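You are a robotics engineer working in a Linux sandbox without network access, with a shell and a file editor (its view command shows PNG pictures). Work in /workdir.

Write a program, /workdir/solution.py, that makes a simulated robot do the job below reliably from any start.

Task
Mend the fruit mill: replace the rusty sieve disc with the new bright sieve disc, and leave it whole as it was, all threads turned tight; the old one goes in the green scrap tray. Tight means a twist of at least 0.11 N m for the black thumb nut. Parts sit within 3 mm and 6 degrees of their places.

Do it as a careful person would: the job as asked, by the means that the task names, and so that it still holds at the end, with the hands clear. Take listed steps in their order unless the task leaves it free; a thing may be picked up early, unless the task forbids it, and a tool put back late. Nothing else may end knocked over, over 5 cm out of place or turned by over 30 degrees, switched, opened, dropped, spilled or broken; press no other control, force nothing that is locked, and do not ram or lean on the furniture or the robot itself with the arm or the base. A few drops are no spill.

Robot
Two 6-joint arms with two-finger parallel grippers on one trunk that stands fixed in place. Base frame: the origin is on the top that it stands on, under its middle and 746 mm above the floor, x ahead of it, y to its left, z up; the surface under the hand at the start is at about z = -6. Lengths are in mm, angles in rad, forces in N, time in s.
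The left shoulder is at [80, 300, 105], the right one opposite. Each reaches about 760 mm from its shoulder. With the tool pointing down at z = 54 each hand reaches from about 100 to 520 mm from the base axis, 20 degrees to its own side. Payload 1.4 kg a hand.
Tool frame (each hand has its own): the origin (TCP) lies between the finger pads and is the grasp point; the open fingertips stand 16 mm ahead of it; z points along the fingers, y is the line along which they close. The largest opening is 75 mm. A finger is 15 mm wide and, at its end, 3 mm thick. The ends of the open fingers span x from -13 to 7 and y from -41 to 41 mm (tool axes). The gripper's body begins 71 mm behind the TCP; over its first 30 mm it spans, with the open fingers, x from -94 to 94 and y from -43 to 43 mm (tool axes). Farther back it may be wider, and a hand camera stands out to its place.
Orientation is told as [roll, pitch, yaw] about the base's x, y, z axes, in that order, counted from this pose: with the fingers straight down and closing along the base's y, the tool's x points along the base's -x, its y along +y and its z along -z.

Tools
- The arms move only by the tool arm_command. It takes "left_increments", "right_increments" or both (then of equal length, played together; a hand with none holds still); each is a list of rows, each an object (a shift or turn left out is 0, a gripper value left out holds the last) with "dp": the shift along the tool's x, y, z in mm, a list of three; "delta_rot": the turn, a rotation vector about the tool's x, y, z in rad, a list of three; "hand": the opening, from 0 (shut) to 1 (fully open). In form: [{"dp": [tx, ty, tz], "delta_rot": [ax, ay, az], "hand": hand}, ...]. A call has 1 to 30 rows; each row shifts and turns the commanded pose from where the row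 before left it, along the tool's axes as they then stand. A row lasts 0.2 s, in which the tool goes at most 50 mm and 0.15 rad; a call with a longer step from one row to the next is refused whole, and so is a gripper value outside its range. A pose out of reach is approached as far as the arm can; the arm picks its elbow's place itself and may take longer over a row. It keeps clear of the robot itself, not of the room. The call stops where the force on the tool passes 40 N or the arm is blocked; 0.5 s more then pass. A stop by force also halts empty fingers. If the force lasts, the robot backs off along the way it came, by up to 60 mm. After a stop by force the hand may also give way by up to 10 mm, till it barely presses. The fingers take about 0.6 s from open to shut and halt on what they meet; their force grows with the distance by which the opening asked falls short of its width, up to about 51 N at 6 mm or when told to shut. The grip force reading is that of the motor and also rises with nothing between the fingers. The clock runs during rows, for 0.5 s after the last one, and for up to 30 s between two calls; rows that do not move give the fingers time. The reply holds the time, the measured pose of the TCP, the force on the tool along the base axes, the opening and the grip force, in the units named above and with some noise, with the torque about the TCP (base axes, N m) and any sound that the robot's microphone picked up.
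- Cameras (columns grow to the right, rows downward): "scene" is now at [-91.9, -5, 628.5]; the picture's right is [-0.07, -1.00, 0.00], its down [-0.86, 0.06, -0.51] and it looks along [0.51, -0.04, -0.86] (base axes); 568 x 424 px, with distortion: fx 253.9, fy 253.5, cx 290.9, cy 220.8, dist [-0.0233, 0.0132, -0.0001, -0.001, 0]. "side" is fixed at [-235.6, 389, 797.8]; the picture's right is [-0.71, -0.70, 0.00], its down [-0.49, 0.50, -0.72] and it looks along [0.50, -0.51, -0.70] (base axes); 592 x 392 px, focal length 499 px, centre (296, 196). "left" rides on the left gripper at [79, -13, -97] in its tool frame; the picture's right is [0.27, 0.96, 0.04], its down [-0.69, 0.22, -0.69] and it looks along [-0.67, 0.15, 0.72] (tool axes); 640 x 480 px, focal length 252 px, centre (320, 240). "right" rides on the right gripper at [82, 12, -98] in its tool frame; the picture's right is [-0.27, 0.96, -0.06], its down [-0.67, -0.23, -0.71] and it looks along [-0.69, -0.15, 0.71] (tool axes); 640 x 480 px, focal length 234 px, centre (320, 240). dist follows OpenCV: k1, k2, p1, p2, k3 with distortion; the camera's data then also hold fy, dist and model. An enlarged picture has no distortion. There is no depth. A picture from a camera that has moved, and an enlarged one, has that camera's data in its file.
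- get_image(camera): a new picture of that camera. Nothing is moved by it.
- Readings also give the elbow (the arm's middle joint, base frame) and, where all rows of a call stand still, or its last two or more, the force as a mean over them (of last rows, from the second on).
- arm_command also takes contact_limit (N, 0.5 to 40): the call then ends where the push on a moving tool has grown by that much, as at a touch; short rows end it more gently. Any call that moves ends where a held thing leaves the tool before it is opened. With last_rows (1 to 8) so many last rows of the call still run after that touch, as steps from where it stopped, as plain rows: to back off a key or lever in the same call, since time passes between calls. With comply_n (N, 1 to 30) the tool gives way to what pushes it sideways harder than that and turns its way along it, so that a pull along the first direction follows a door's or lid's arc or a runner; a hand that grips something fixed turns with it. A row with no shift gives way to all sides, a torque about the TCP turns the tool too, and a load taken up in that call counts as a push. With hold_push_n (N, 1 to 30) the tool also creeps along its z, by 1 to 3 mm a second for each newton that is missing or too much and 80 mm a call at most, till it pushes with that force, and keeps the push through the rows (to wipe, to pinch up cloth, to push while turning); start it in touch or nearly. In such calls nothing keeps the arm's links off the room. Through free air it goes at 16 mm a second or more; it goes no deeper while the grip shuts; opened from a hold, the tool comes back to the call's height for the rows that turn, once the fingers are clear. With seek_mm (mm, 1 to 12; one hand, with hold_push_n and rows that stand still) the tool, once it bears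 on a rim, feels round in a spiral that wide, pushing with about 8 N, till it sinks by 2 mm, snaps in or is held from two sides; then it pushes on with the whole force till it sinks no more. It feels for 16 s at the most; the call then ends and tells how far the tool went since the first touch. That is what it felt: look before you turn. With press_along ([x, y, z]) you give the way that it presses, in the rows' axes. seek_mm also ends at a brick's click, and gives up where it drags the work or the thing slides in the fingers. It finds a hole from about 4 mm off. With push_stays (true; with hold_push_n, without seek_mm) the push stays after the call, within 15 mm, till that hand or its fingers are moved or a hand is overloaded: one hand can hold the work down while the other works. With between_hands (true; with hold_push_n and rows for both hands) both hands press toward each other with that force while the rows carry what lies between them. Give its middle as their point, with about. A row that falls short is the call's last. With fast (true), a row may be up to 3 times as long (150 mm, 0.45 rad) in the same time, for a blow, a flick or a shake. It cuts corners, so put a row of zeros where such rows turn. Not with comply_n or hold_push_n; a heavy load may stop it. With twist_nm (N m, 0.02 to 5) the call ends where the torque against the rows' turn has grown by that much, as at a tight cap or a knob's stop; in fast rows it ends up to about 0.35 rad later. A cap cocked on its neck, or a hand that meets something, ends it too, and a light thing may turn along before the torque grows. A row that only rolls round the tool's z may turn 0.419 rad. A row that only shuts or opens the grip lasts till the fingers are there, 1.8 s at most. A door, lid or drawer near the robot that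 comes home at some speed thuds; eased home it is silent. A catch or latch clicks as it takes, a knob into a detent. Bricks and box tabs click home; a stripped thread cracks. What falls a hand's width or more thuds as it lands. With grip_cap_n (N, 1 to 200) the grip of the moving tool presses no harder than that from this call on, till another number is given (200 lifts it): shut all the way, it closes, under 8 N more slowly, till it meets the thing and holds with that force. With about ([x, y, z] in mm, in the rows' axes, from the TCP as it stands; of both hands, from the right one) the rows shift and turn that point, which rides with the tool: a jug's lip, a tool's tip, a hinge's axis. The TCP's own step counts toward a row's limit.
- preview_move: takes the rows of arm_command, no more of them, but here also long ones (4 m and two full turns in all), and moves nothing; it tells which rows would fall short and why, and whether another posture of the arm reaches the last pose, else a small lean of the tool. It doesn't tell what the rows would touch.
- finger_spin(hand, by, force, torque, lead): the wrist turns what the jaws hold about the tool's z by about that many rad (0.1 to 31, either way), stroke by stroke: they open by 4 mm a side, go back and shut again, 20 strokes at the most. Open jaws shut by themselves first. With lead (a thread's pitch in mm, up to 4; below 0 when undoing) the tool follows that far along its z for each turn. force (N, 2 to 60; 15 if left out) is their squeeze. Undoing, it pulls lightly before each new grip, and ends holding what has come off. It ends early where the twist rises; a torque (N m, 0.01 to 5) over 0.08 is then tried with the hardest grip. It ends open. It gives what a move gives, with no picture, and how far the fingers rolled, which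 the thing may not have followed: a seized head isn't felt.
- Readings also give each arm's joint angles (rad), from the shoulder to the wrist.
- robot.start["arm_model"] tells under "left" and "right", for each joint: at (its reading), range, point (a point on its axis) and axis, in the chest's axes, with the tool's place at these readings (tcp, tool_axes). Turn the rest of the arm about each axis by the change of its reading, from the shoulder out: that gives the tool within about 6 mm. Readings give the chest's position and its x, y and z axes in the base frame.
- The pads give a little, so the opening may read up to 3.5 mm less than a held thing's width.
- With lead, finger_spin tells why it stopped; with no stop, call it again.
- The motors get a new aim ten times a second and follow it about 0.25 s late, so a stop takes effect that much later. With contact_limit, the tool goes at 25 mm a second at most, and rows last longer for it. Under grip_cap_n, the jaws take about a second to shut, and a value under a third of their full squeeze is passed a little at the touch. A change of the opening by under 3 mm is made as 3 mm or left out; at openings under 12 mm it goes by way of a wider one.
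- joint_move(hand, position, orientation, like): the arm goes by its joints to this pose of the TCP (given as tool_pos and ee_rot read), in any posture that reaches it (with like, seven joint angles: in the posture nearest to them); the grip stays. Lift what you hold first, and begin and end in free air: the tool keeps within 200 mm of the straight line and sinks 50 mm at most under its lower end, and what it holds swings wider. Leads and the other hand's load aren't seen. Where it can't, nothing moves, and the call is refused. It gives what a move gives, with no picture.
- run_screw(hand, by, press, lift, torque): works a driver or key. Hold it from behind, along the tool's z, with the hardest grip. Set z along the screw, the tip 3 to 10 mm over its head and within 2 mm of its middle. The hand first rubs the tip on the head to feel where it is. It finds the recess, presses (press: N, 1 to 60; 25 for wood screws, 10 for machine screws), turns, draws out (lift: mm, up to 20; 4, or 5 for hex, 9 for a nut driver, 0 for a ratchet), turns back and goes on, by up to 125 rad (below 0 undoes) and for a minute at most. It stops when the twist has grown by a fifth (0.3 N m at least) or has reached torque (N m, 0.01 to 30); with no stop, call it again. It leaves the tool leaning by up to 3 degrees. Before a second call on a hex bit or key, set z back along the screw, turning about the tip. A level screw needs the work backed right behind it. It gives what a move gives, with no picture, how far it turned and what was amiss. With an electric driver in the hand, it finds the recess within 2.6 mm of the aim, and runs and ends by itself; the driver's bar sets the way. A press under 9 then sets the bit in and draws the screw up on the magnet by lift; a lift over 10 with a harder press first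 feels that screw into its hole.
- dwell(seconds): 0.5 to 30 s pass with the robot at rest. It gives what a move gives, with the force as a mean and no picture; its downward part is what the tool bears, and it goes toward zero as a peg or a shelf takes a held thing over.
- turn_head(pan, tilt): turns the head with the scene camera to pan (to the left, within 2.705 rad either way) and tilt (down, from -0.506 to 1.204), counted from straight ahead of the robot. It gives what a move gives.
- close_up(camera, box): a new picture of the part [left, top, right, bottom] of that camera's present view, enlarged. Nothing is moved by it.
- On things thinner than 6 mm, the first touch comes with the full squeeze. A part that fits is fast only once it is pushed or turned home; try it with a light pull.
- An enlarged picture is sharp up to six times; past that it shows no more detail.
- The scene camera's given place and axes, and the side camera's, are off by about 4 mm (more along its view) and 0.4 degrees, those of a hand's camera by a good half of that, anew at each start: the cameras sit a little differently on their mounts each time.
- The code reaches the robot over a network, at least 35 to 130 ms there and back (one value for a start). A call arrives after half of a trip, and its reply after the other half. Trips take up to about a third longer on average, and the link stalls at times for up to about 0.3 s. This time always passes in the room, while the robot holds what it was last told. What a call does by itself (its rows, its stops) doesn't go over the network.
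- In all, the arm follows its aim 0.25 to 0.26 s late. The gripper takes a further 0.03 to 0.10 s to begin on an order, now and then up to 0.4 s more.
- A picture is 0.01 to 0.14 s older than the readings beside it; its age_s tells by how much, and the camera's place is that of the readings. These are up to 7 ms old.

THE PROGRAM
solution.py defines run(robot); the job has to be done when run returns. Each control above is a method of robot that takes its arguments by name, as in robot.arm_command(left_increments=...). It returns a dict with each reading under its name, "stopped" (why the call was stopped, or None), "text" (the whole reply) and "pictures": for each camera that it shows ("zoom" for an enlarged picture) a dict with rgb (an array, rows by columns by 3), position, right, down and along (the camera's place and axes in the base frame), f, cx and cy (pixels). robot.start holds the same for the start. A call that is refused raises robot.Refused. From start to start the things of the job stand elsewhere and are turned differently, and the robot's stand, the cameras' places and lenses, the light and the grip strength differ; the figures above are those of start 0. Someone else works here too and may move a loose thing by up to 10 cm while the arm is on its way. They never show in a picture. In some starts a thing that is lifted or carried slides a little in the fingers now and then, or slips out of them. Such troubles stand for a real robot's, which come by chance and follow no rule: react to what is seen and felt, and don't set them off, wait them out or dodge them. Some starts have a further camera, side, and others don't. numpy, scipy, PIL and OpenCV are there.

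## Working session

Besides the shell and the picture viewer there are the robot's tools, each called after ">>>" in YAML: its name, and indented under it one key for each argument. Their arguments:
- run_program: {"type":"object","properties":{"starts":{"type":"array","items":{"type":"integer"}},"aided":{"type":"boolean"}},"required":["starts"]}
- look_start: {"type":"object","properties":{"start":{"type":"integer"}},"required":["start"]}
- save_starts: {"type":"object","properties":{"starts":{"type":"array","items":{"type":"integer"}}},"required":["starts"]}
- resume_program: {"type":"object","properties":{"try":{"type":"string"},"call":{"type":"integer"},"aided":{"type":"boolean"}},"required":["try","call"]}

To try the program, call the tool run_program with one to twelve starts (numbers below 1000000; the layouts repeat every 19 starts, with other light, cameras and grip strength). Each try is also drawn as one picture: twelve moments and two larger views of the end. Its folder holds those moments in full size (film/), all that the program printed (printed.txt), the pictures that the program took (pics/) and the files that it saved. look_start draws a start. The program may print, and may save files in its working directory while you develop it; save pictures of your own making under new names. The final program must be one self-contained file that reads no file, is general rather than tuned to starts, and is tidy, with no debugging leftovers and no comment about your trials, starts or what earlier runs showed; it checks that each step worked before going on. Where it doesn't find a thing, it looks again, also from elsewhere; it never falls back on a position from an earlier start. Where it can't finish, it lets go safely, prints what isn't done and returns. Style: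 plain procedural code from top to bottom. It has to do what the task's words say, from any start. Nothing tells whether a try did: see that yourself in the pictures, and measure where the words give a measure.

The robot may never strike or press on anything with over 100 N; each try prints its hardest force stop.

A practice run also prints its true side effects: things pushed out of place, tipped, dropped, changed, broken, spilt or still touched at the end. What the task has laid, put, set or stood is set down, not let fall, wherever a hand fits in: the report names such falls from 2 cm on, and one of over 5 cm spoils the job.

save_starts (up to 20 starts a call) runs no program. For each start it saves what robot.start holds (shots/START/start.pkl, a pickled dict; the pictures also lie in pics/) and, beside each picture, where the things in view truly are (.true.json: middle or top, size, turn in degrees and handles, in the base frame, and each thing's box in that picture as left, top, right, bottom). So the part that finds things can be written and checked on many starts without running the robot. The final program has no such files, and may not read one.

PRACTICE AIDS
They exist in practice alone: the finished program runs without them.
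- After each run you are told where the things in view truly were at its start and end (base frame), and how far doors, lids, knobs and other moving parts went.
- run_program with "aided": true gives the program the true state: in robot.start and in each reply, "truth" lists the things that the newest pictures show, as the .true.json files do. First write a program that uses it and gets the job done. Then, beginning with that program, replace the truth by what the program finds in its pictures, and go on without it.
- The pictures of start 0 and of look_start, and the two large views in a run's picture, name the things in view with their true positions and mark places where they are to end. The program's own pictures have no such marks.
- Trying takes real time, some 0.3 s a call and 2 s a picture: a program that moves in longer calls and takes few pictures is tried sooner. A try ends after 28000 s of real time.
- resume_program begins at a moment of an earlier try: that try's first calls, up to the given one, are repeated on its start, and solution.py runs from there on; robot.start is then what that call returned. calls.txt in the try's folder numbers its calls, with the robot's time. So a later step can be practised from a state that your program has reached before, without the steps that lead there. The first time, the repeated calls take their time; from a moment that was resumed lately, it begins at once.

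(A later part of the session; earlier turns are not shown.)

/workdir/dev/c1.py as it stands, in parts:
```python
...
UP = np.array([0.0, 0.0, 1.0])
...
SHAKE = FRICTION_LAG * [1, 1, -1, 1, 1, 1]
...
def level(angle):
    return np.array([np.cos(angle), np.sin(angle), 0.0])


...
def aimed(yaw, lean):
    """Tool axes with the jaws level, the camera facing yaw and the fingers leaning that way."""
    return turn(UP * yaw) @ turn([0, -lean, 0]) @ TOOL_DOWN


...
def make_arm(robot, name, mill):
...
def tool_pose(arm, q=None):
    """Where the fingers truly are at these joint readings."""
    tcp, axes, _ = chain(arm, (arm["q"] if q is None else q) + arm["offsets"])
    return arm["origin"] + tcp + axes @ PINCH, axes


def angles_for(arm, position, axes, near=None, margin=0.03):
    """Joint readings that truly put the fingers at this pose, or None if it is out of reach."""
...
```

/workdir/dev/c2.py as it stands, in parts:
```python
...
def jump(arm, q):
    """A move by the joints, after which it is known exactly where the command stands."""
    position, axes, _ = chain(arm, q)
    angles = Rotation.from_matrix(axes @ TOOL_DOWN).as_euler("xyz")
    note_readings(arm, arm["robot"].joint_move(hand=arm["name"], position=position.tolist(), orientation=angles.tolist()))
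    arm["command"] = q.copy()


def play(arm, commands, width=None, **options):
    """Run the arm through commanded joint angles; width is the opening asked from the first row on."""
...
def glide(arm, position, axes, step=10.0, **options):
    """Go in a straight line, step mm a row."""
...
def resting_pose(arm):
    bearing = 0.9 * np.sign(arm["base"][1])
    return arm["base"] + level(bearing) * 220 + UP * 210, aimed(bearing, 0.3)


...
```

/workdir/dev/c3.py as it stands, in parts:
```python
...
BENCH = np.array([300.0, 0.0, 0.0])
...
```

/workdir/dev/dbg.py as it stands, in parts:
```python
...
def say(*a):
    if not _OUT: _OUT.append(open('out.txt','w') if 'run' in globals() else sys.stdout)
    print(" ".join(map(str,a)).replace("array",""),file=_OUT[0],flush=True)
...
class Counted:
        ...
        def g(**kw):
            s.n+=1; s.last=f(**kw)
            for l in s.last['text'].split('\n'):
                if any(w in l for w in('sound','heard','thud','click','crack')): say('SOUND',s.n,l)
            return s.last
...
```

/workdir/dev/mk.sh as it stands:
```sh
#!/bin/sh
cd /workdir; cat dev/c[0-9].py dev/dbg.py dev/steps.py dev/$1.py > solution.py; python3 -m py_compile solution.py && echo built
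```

>>> run_program:
  starts: [0,6]
  aided: true

```text
start 0: the program ran to its end; ended at 305 s after 137 calls; force stops 0; side effects: none; picture: runs/017_start0/film.png
truly, at the start (base frame, mm): steel fruit mill middle [329.0, -112.0, 57.0], turned -51.0 degrees; bright sieve disc middle [217.0, 179.0, 12.0], turned 43.0 degrees; paddle crank middle [364.0, -154.0, 83.0], turned -51.0 degrees; black thumb nut middle [355.0, -144.0, 115.0], turned -51.0 degrees; rusty sieve disc middle [355.0, -144.0, 37.0], turned -51.0 degrees; scrap top [436.0, -374.0, -2.0], turned -74.0 degrees; green scrap tray middle [436.0, -374.0, 5.0], turned -74.0 degrees; sieve board middle [242.0, 166.0, -1.0], turned -60.0 degrees; fruit mill leaflet middle [667.0, -389.0, 127.0], turned -73.0 degrees
truly, at the end (base frame, mm): steel fruit mill middle [329.0, -112.0, 57.0], turned -51.0 degrees; bright sieve disc middle [217.0, 179.0, 12.0], turned 43.0 degrees; paddle crank middle [364.0, -154.0, 83.0], turned -51.0 degrees; black thumb nut middle [355.0, -144.0, 115.0], turned -51.0 degrees; rusty sieve disc middle [355.0, -144.0, 37.0], turned -51.0 degrees; scrap top [436.0, -374.0, -2.0], turned -74.0 degrees; green scrap tray middle [436.0, -374.0, 5.0], turned -74.0 degrees; sieve board middle [242.0, 166.0, -1.0], turned -60.0 degrees

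start 6: the program ran to its end; ended at 292 s after 137 calls; force stops 0; side effects: none; picture: runs/017_start6/film.png
truly, at the start (base frame, mm): steel fruit mill middle [289.0, 66.0, 57.0], turned -34.0 degrees; bright sieve disc middle [239.0, 374.0, 12.0], turned -165.0 degrees; paddle crank middle [335.0, 35.0, 82.0], turned -34.0 degrees; black thumb nut middle [324.0, 42.0, 115.0], turned 127.0 degrees; rusty sieve disc middle [324.0, 42.0, 37.0], turned -34.0 degrees; scrap top [327.0, -235.0, -2.0], turned -76.0 degrees; green scrap tray middle [327.0, -235.0, 5.0], turned -76.0 degrees; sieve board middle [235.0, 365.0, -2.0], turned -120.0 degrees; fruit mill leaflet middle [608.0, -147.0, 126.0], turned -84.0 degrees
truly, at the end (base frame, mm): steel fruit mill middle [289.0, 66.0, 57.0], turned -34.0 degrees; bright sieve disc middle [239.0, 374.0, 12.0], turned -165.0 degrees; paddle crank middle [335.0, 35.0, 82.0], turned -34.0 degrees; black thumb nut middle [324.0, 42.0, 115.0], turned 127.0 degrees; rusty sieve disc middle [324.0, 42.0, 37.0], turned -34.0 degrees; scrap top [327.0, -235.0, -2.0], turned -76.0 degrees; green scrap tray middle [327.0, -235.0, 5.0], turned -76.0 degrees; sieve board middle [235.0, 365.0, -2.0], turned -120.0 degrees
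```

```bash
cd /workdir; cat runs/017_start0/out.txt; grep -E "^(420|530)" runs/017_start6/out.txt
```

```text
300 A 20 glide [-0.9 -1.3 -1.8] settle [-0.4 -0.3 -2. ] [ 0 -7  0 -3  2  1] [-1  0  5 39  5 -2]
300 A -20 glide [-0.5 -0.9 -3.5] settle [-1.  -0.2 -2.3] [ 0 -3 -5  1  0  1] [-2 -2  0 11  6 -2]
300 a 20 glide [-1.6  0.7 -2.3] settle [-1.9  0.2 -1.8] [ 1  1 -8  0 -1  3] [ -2  -5 -15 -81   9  -2]
300 a -20 glide [-1.4  0.9 -1.8] settle [-1.5  0.4 -1.5] [ 2  2 -8  2  1  3] [ -2  -6 -10 -39   9  -1]
300 B 20 glide [-1.2  0.3 -2.1] settle [-0.9  0.9 -2.3] [ 2 -6 -2 -2 -1  3] [ 0 -5 -3 13 -1 -1]
300 B -20 glide [-0.8  0.6 -1.8] settle [-1.1  1.  -1.8] [ 3 -2 -5  1 -2  2] [ 0 -3 -1 16 -2  0]
300 b 20 glide [-0.5  0.9 -1.4] settle [-1.5  0.5 -1.1] [ 1  0 -4 -2 -1  6] [  4  -5 -13 -59 -14   2]
300 b -20 glide [-1.   0.6 -2.9] settle [-1.8  0.1 -2.3] [  0   2 -11   3  -1   5] [ -1  -9 -19 -75   5   0]
300 C 20 glide [-2.2  0.2 -1.4] settle [-1.3  0.6 -1.5] [ 3 -5  0 -5  0  2] [  2   1   6  39 -12   4]
300 C -20 glide [-1.1  0.1 -3.4] settle [-1.6  0.4 -3.1] [ 2 -3 -9  2  0  0] [-2 -7 -6 -4  6 -2]
300 D 20 glide [-2.7  0.3 -1.9] settle [-1.7  0.7 -1.6] [ 1  1 -7  0 -2  4] [-2  0  2  9  7 -2]
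300 D -20 glide [-1.4  0.5 -1.9] settle [-1.3  1.  -1.6] [ 3 -1 -5  0 -1  6] [ 0  2  8 41 -1 -2]
300 shaken glide 20 [-1.4  1.3 -0.2] [-2.   0.5 -0.7]
300 shaken glide -20 [-1.   0.9 -3.7] [-1.7  0.9 -5.1]
420 A 20 glide [-1.   0.1 -5.9] settle [-0.9  0.2 -5.3] [  1 -10  -4  -1   0  -1] [  7  -6  -4   1 -19   6]
420 A -20 glide [0.6 0.2 1.2] settle [-0.7  0.3  0.4] [ 1  2 -2 -1  0 -1] [ 1 -3 -3 -9 -7  2]
420 a 20 glide [-2.4 -0.3 -5.6] settle [-1.6  0.  -4.6] [ 1 -5 -9  0  1  2] [  2 -13 -19 -93  -3   2]
420 a -20 glide [ 0.3  0.1 -1.3] settle [-0.8  0.  -0.6] [ 0 -2  1 -4  0 -1] [ -3  -4  -8 -46  13  -4]
420 B 20 glide [-0.8 -0.3 -5.3] settle [-0.7  0.8 -5.5] [  2 -13   0  -3   0   0] [  5  -2   5  58 -16   5]
420 B -20 glide [ 1.2  0.6 -1.4] settle [-0.9  0.6 -1.3] [ 2 -4  1 -4  0 -1] [-1  2 11 81  1 -1]
420 b 20 glide [-1.1  0.1 -5.3] settle [-0.9  0.1 -4. ] [ 1 -9 -1 -4  0  0] [  5 -18 -20 -78 -12   4]
420 b -20 glide [-0.8  0.2 -3.4] settle [-0.6  0.6 -1.3] [ 2 -3 -1 -2  1  3] [   1  -13  -25 -147   -1    2]
420 C 20 glide [-2.1  0.5 -5.2] settle [-2.   0.3 -5.2] [ 2 -9 -5 -5  1  3] [ -2 -10 -10 -30   8   0]
420 C -20 glide [ 1.1  1.2 -0.8] settle [ 0.2  1.1 -0.9] [ 3 -5  4 -2  0 -1] [-2 -5 -4 -3  7  0]
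420 D 20 glide [-2.   0.5 -5.7] settle [-0.9  1.  -3.3] [ 2 -8  1 -4 -2  0] [  1   9  24 160  -5  -1]
420 D -20 glide [-0.4  1.2 -3.7] settle [-0.9  1.1 -2.3] [ 1 -5 -2 -2 -3  2] [-3  5 11 76  7 -4]
420 shaken glide 20 [-2.4  0.1 -3.3] [-2.2 -0.  -3.9]
420 shaken glide -20 [-0.3  1.  -3.9] [-1.1  0.9 -2.7]
530 A 20 glide [-14.5  -1.8   1.6] settle [-12.9  -1.7   1.3] [  0  13  -1 -52 -10 -18] [  1  24  12  15 -25  -9]
530 A -20 glide [-15.5  -2.5  -6.8] settle [-15.2  -2.4  -6.1] [  0   6 -13 -54  -9 -16] [  0  15   8  29 -23 -16]
530 a 20 glide [-13.9  -2.6   2.6] settle [-12.5  -2.4   2.2] [ -1  14  -2 -50  -7 -15] [  -5    1  -10 -100    6  -15]
530 a -20 glide [-15.4  -3.1  -7.5] settle [-14.6  -3.1  -5.6] [  0   6 -11 -54  -5 -18] [  -1  -25  -39 -260    1  -14]
530 B 20 glide [-13.1  -1.9   3.7] settle [-12.1  -1.9   3.4] [ -1  16  -1 -48 -11 -18] [ -7  30  18  32  -1 -19]
530 B -20 glide [-16.6  -2.9  -9.4] settle [-15.9  -3.2  -8.9] [ -1   0 -10 -60  -8 -21] [ -4   7   3  -4   2 -17]
530 b 20 glide [-13.3  -1.9   3.3] settle [-12.2  -2.3   3. ] [ -1  18  -6 -45  -7 -16] [  0  20  12  31 -12 -12]
530 b -20 glide [-16.1  -2.7  -9.8] settle [-15.5  -2.6  -8.3] [  1   0 -10 -58  -6 -21] [  -2  -16  -35 -254   -1  -19]
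530 C 20 glide [-13.   -1.9   5. ] settle [-12.1  -1.9   5. ] [ -1  16   5 -52 -11 -18] [ -1  20   6 -25 -13 -18]
530 C -20 glide [-16.5  -2.4  -9.4] settle [-16.   -2.8  -9.2] [  0  -3  -6 -64  -7 -18] [  -4   -1  -17 -145  -10  -16]
530 D 20 glide [-13.2  -2.    3.1] settle [-12.1  -2.1   3. ] [ -2  15   0 -49 -11 -20] [ -4  15  -4 -89 -13 -18]
530 D -20 glide [-16.   -2.6  -9.2] settle [-15.1  -3.3  -7.5] [ -1   3 -12 -56  -7 -22] [   9   -1  -15 -129  -33  -18]
530 shaken glide 20 [-14.3  -2.7  -0.6] [-13.9  -2.7  -0.6]
530 shaken glide -20 [-12.8  -1.3  -3.6] [-13.4  -1.9  -3.1]
420 A 20 glide [-0.7  0.1 -6.9] settle [-1.1 -0.1 -7.4] [ -1 -14  -7  -1  -3  -2] [-3  6  9 44  9 -1]
420 A -20 glide [ 1.4  0.5 -1.8] settle [-0.5 -0.1 -2. ] [-1 -4 -1 -2 -2 -1] [  1  -4  -4 -20  -2   2]
420 a 20 glide [-2.8  0.  -6.7] settle [-0.9 -0.4 -2.4] [-1 -1 -7  1 -1  2] [-2  2  3 16  5  0]
420 a -20 glide [-0.8  0.2 -4.7] settle [-0.8 -0.4 -2.5] [  0   3 -14   8   0   1] [   3  -15  -26 -147   -8    4]
420 B 20 glide [-1.1  0.5 -5.2] settle [-0.2  0.9 -3.2] [ 2 -7 -2  1  0  0] [-3  1  9 73  7 -5]
420 B -20 glide [ 0.2  1.  -0.8] settle [-0.6 -0.3  0.8] [ 0  1  2 -4 -1 -2] [   3   -8  -17 -104  -11    1]
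420 b 20 glide [-1.   1.  -7.8] settle [-0.7  1.1 -5.1] [  3 -10  -4   0   0   1] [ -5  -8  -8 -32  16  -4]
420 b -20 glide [ 0.6  0.5 -2.1] settle [-0.3  0.4 -1.9] [ 0 -6  1 -3 -2  1] [ -1  -2  -7 -55   5  -1]
420 C 20 glide [-2.1  0.3 -7. ] settle [-1.6  0.7 -5.8] [  2 -11  -5  -3  -2   1] [ 3 -1  0  9 -5  3]
420 C -20 glide [-0.4  1.2 -1.2] settle [-0.9  0.7 -1.3] [ 1  1 -7  2 -2  0] [   1  -17  -26 -132   -4    1]
420 D 20 glide [-0.8  0.4 -5.7] settle [-0.9  1.4 -4.2] [  3 -14   6  -9  -3   0] [ 2  0  3 26 -6  1]
420 D -20 glide [-0.3  1.1 -0.7] settle [-1.5  0.4 -1.8] [ 0 -3 -2 -4 -4  1] [ 0  1  8 65  1  0]
420 shaken glide 20 [-2.4  0.5 -4.4] [-2.7 -0.2 -6.1]
420 shaken glide -20 [-0.2  1.1 -2.4] [-1.   0.2 -2.4]
530 A 20 glide [-2.1  0.4 -7.6] settle [-1.   0.8 -6.6] [  1  -5 -14   6  -4  -3] [  1  -9 -14 -94  -2   1]
530 A -20 glide [0.4 0.2 5.2] settle [-0.2 -0.1 -3.4] [-1 -5 -3  1 -3 -2] [  0  12  23 167   3  -5]
530 a 20 glide [ -3.3  -0.3 -10.8] settle [-0.8 -0.5 -9.1] [ -2 -11 -12   4  -3   2] [  -1  -22  -22 -109    5   -1]
530 a -20 glide [ 0.4 -0.2  3.3] settle [-0.7  0.3 -0. ] [  1   7 -13   8   0   1] [  -1  -12  -19 -128    3    8]
530 B 20 glide [ -2.7  -0.2 -11.7] settle [-0.4 -0.4 -8.4] [ -1 -15  -3  -2  -1  -2] [ -1  -9  -6 -13   2  -1]
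530 B -20 glide [1.2 0.3 5.4] settle [ 0.2 -0.2  4.1] [ 0  7  2  0  0 -3] [  7   4   3   4 -17   9]
530 b 20 glide [-0.6 -0.2 -9.4] settle [ 0.3 -0.6 -7.7] [ -1 -17   4  -4   2   2] [  0   7  20 165   0  -2]
530 b -20 glide [ 2.9 -0.1  5.4] settle [ 0.  -0.6  3.6] [-1  0 13 -9  0  0] [ 1 12 11 49 -2  2]
530 C 20 glide [-1.5 -0.8 -8.2] settle [-1.4 -0.8 -6.1] [  0 -13   5 -12   1  -1] [ -2  19  31 207   6   2]
530 C -20 glide [ 1.4 -0.1  5.2] settle [ 0.6 -0.2  5.7] [ 0  6  9 -3  1 -1] [  1   4   0 -16  -6   2]
530 D 20 glide [-0.7 -1.3 -9.7] settle [ -2.2  -0.5 -11.9] [  0 -16 -11  -4  -1  -2] [-6 -4  4 64 13 -6]
530 D -20 glide [ 1.  -0.9  2. ] settle [-1.  -0.7 -5.2] [-1 -9 -1 -6  0  0] [  2   0  11 106 -10   3]
530 shaken glide 20 [  0.2  -0.7 -11.5] [ -0.6  -0.6 -12.5]
530 shaken glide -20 [1.3 0.  0.1] [ 0.5 -0.7 -0.3]
```

```bash
cd /workdir; cat > dev/e12.py <<'EOF'
def run(robot):
    mill=dict(position=BENCH,handle=0.0)
    arms=[make_arm(robot,h,mill) for h in('left','right')]
    for a in arms: jump(a,angles_for(a,*resting_pose(a)))
    a=arms[0]
    def pat(n,hi,lo,s=1):
        out=[SHAKE*z*(-1)**k for k,z in enumerate(np.linspace(2.2,.8,n))]
        for k,z in enumerate(np.linspace(hi,lo,n)): out[k][1]=s*z*1e-3*(-1)**(k//2)
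        return out
    def fast(n,hi,lo):
        out=[SHAKE*z*(-1)**k for k,z in enumerate(np.linspace(2.2,.8,n))]
        for k,z in enumerate(np.linspace(hi,lo,n)): out[k][1]=z*1e-3*(-1)**k
        return out
    pats=dict(s20=pat(12,20,6),s28=pat(12,28,8),l26=pat(16,26,6),f70=fast(12,70,15),stop20=pat(16,20,20)[:6],stop28=pat(16,28,28)[:6])
    for r,lean in((300,.2),(420,.3),(510,.5)):
        P=a['base']+level(-0.5)*r+UP*146; A=aimed(-0.5,lean); q=angles_for(a,P,A); jump(a,q)
        for name,p in pats.items():
            for dz in (20,-20)[:1 if 'stop' in name else 2]:
                glide(a,P+UP*dz,A); glide(a,P,A); g=tool_pose(a)[0]-P
                play(a,[q+s for s in p]+([q+p[-1]*[0,.5,0,0,0,0]] if 'stop' in name else [q]))
                say(r,name,dz,'glide',g[2].round(1),'settle',(tool_pose(a)[0]-P).round(1),np.round((q-a['q'])*1000).astype(int))
EOF
dev/mk.sh e12
```

```text
built
```

>>> run_program:
  starts: [7,11]
  aided: true

```text
start 7: the program ran to its end; ended at 192 s after 95 calls; force stops 0; side effects: none; picture: runs/018_start7/film.png
truly, at the start (base frame, mm): steel fruit mill middle [230.0, -7.0, 57.0], turned -48.0 degrees; bright sieve disc middle [239.0, 298.0, 12.0], turned 42.0 degrees; paddle crank middle [267.0, -48.0, 83.0], turned -48.0 degrees; black thumb nut middle [258.0, -38.0, 115.0], turned -48.0 degrees; rusty sieve disc middle [258.0, -38.0, 37.0], turned -48.0 degrees; scrap top [339.0, -247.0, -2.0], turned -78.0 degrees; green scrap tray middle [339.0, -247.0, 5.0], turned -78.0 degrees; sieve board middle [237.0, 317.0, -1.0], turned -97.0 degrees; fruit mill leaflet middle [602.0, -243.0, 127.0], turned -89.0 degrees
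truly, at the end (base frame, mm): steel fruit mill middle [230.0, -7.0, 57.0], turned -48.0 degrees; bright sieve disc middle [239.0, 298.0, 12.0], turned 42.0 degrees; paddle crank middle [267.0, -48.0, 83.0], turned -48.0 degrees; black thumb nut middle [258.0, -38.0, 115.0], turned -48.0 degrees; rusty sieve disc middle [258.0, -38.0, 37.0], turned -48.0 degrees; scrap top [339.0, -247.0, -2.0], turned -78.0 degrees; fruit mill leaflet middle [602.0, -243.0, 127.0], turned -89.0 degrees; green scrap tray middle [339.0, -247.0, 5.0], turned -78.0 degrees; sieve board middle [237.0, 317.0, -1.0], turned -97.0 degrees

start 11: the program ran to its end; ended at 192 s after 95 calls; force stops 0; side effects: none; picture: runs/018_start11/film.png
truly, at the start (base frame, mm): steel fruit mill middle [187.0, 25.0, 56.0], turned -93.0 degrees; bright sieve disc middle [351.0, 310.0, 11.0], turned 143.0 degrees; paddle crank middle [184.0, -30.0, 82.0], turned -93.0 degrees; black thumb nut middle [185.0, -17.0, 116.0], turned 168.0 degrees; rusty sieve disc middle [185.0, -17.0, 36.0], turned -93.0 degrees; scrap top [234.0, -337.0, -3.0], turned -66.0 degrees; sieve board middle [359.0, 291.0, -2.0], turned -130.0 degrees; fruit mill leaflet middle [487.0, -389.0, 126.0], turned -102.0 degrees; green scrap tray middle [234.0, -337.0, 4.0], turned -66.0 degrees
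truly, at the end (base frame, mm): steel fruit mill middle [187.0, 25.0, 56.0], turned -93.0 degrees; bright sieve disc middle [351.0, 310.0, 11.0], turned 143.0 degrees; paddle crank middle [184.0, -30.0, 82.0], turned -93.0 degrees; black thumb nut middle [185.0, -17.0, 116.0], turned 168.0 degrees; rusty sieve disc middle [185.0, -17.0, 36.0], turned -93.0 degrees; scrap top [234.0, -337.0, -3.0], turned -66.0 degrees; green scrap tray middle [234.0, -337.0, 4.0], turned -66.0 degrees; sieve board middle [359.0, 291.0, -2.0], turned -130.0 degrees; fruit mill leaflet middle [487.0, -389.0, 126.0], turned -102.0 degrees
```

```bash
cd /workdir; paste runs/018_start7/out.txt <(cut -d' ' -f4- runs/018_start11/out.txt) | column -t -s$'\t'
```

```text
bash: column: command not found
```

```bash
cd /workdir; paste runs/018_start7/out.txt <(cut -d' ' -f4- runs/018_start11/out.txt) | sed 's/glide//g; s/settle//g; s/  */ /g'
```

```text
300 s20 20 -2.0 [-0.5 0.2 -1.7] [ 1 -7 1 -4 2 2]	 -3.5 [-0.3 -0.1 -1.8] [-2 -6 0 -2 -3 -3]
300 s20 -20 -1.6 [-0.2 -0.1 -1.1] [ 0 -1 -3 2 0 0]	 -2.4 [ 0.9 -0. -1. ] [ 0 -8 5 -2 -2 -1]
300 s28 20 -2.3 [-0.8 0.4 -0.7] [ 0 -2 0 -4 0 -1]	 -3.4 [ 0.3 0.9 -0.5] [ 2 2 -4 3 -1 3]
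300 s28 -20 -2.5 [-0.1 -0.2 -0.4] [-1 -3 2 -2 0 -2]	 -0.2 [ 0. -0.1 -1.6] [-2 -5 -1 1 -2 -1]
300 l26 20 -1.9 [-0.9 0.7 -1.1] [ 0 -1 -3 -2 0 -1]	 -1.5 [-0.8 0.4 -1.3] [-1 1 -6 2 -2 0]
300 l26 -20 -2.0 [-0.9 -0.2 0. ] [-3 2 -2 -1 -2 0]	 -1.9 [ 0.2 -0. -1. ] [-1 -5 2 -2 -2 1]
300 f70 20 -2.0 [-1. -0. -0.9] [-3 1 -4 0 -2 -2]	 -2.3 [-0.6 0.7 1. ] [-1 0 4 -7 -3 0]
300 f70 -20 -0.1 [-0.2 -0.6 -1.2] [-3 -3 -1 1 -2 0]	 -0.2 [ 0.3 -0.1 -1.2] [-2 -7 3 -2 -3 -2]
300 stop20 20 -2.4 [-0.5 0.2 -1. ] [ 0 -3 0 -3 1 3]	 -0.3 [-0.5 -0.2 -1.5] [-1 -4 -2 -1 0 2]
300 stop28 20 -0.7 [-0.1 -0.1 -4.5] [ -2 -16 0 -2 -2 0]	 -0.9 [ 0.9 -0. -3.2] [ 1 -15 4 -2 0 2]
420 s20 20 -6.4 [-0.9 0.8 -5.9] [ 1 -9 -8 0 -1 -2]	 -5.4 [-1.4 -0.5 -5.6] [ -3 -11 -5 -2 0 -2]
420 s20 -20 -1.6 [-0.7 0.9 -2.8] [ 1 0 -11 5 -1 -2]	 -3.2 [-1.1 -0.1 -2.8] [-1 -1 -9 3 0 0]
420 s28 20 -7.6 [-1.1 0.5 -4.8] [ 0 -7 -8 0 0 -1]	 -6.6 [-2. 0.4 -0.2] [ -1 9 -15 5 -1 -4]
420 s28 -20 0.8 [-0.3 0.3 -1.1] [ 0 1 -5 2 0 -1]	 2.7 [-0.4 1.2 -2.1] [ 1 -2 -5 0 -2 0]
420 l26 20 -7.6 [-1. 1.2 -1.4] [ 1 2 -9 1 0 0]	 -5.7 [-1.7 1.6 -4. ] [ 1 2 -18 6 1 2]
420 l26 -20 1.3 [0.8 0.3 0.3] [ 1 2 -2 4 -1 2]	 1.2 [-0.6 0.4 -2.4] [ 0 0 -9 4 0 1]
420 f70 20 -7.3 [ 0.1 0.7 -2.7] [ 1 -5 -3 1 -2 0]	 -4.4 [-1.2 0.8 -3.8] [ 0 -1 -13 5 0 1]
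420 f70 -20 -1.8 [ 0. 0.7 -3.6] [ 1 -7 -2 0 0 -1]	 -0.5 [ 0.4 0.7 -4.3] [ 2 -8 -4 2 -1 0]
420 stop20 20 -6.2 [ 0.2 0.1 -3.5] [ 0 -12 5 -5 -1 3]	 -5.1 [ 0.6 -0.2 -5. ] [ 0 -13 1 0 0 1]
420 stop28 20 -6.1 [-0.7 0.8 -3.1] [ 0 -7 -1 -4 -1 3]	 -6.9 [ 1.9 0.6 -5.7] [ 3 -16 2 2 -1 4]
510 s20 20 -9.6 [-1.1 1. -7.8] [ 0 -10 -8 -2 -3 -2]	 -6.5 [-0.9 0.2 -5.9] [-1 -9 -4 -2 -2 -3]
510 s20 -20 3.9 [0.2 0.5 5.1] [ 1 8 5 -2 -1 -1]	 -0.2 [ 0.2 0.1 -1.2] [ 0 -4 2 -2 0 -1]
510 s28 20 -10.1 [-0.5 0. -5. ] [ -1 -10 1 -4 -1 -1]	 -9.0 [-1.7 0.5 -5.7] [ -1 -1 -18 6 -1 -2]
510 s28 -20 4.5 [-0.6 -0.4 0. ] [-2 -1 3 -4 -1 -2]	 -1.5 [ 0.5 0.3 -2.5] [ 1 -4 -2 2 0 0]
510 l26 20 -10.3 [-0.3 -0.4 -2.3] [-1 -9 8 -7 -2 -3]	 -8.4 [-1.5 0.5 -7.3] [ 0 -9 -8 -2 0 1]
510 l26 -20 6.9 [ 0.2 -0.6 4.1] [ 0 3 9 -4 1 -1]	 -0.4 [-0.5 0.4 -6.6] [ 0 -9 -7 1 -1 -3]
510 f70 20 -9.4 [-0.3 -0.4 -3. ] [ -1 -11 10 -8 -1 -2]	 -8.9 [ 0.4 0.9 -3.5] [ 2 -7 0 -1 1 -2]
510 f70 -20 4.8 [-0.4 -0.8 1.4] [-2 -1 8 -5 0 -1]	 4.1 [ 0.8 -0.3 -1.2] [ 0 -13 20 -12 0 -1]
510 stop20 20 -8.9 [-0.8 -0.7 -7.7] [ -2 -18 5 -7 0 -1]	 -7.2 [-0.7 0.1 -5. ] [-1 -5 -8 2 -2 -3]
510 stop28 20 -10.7 [-0.7 -0.6 -4.5] [ -2 -12 6 -7 -1 -3]	 -7.7 [-0.8 -1. -5.3] [-3 -6 -9 5 -1 -1]
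```

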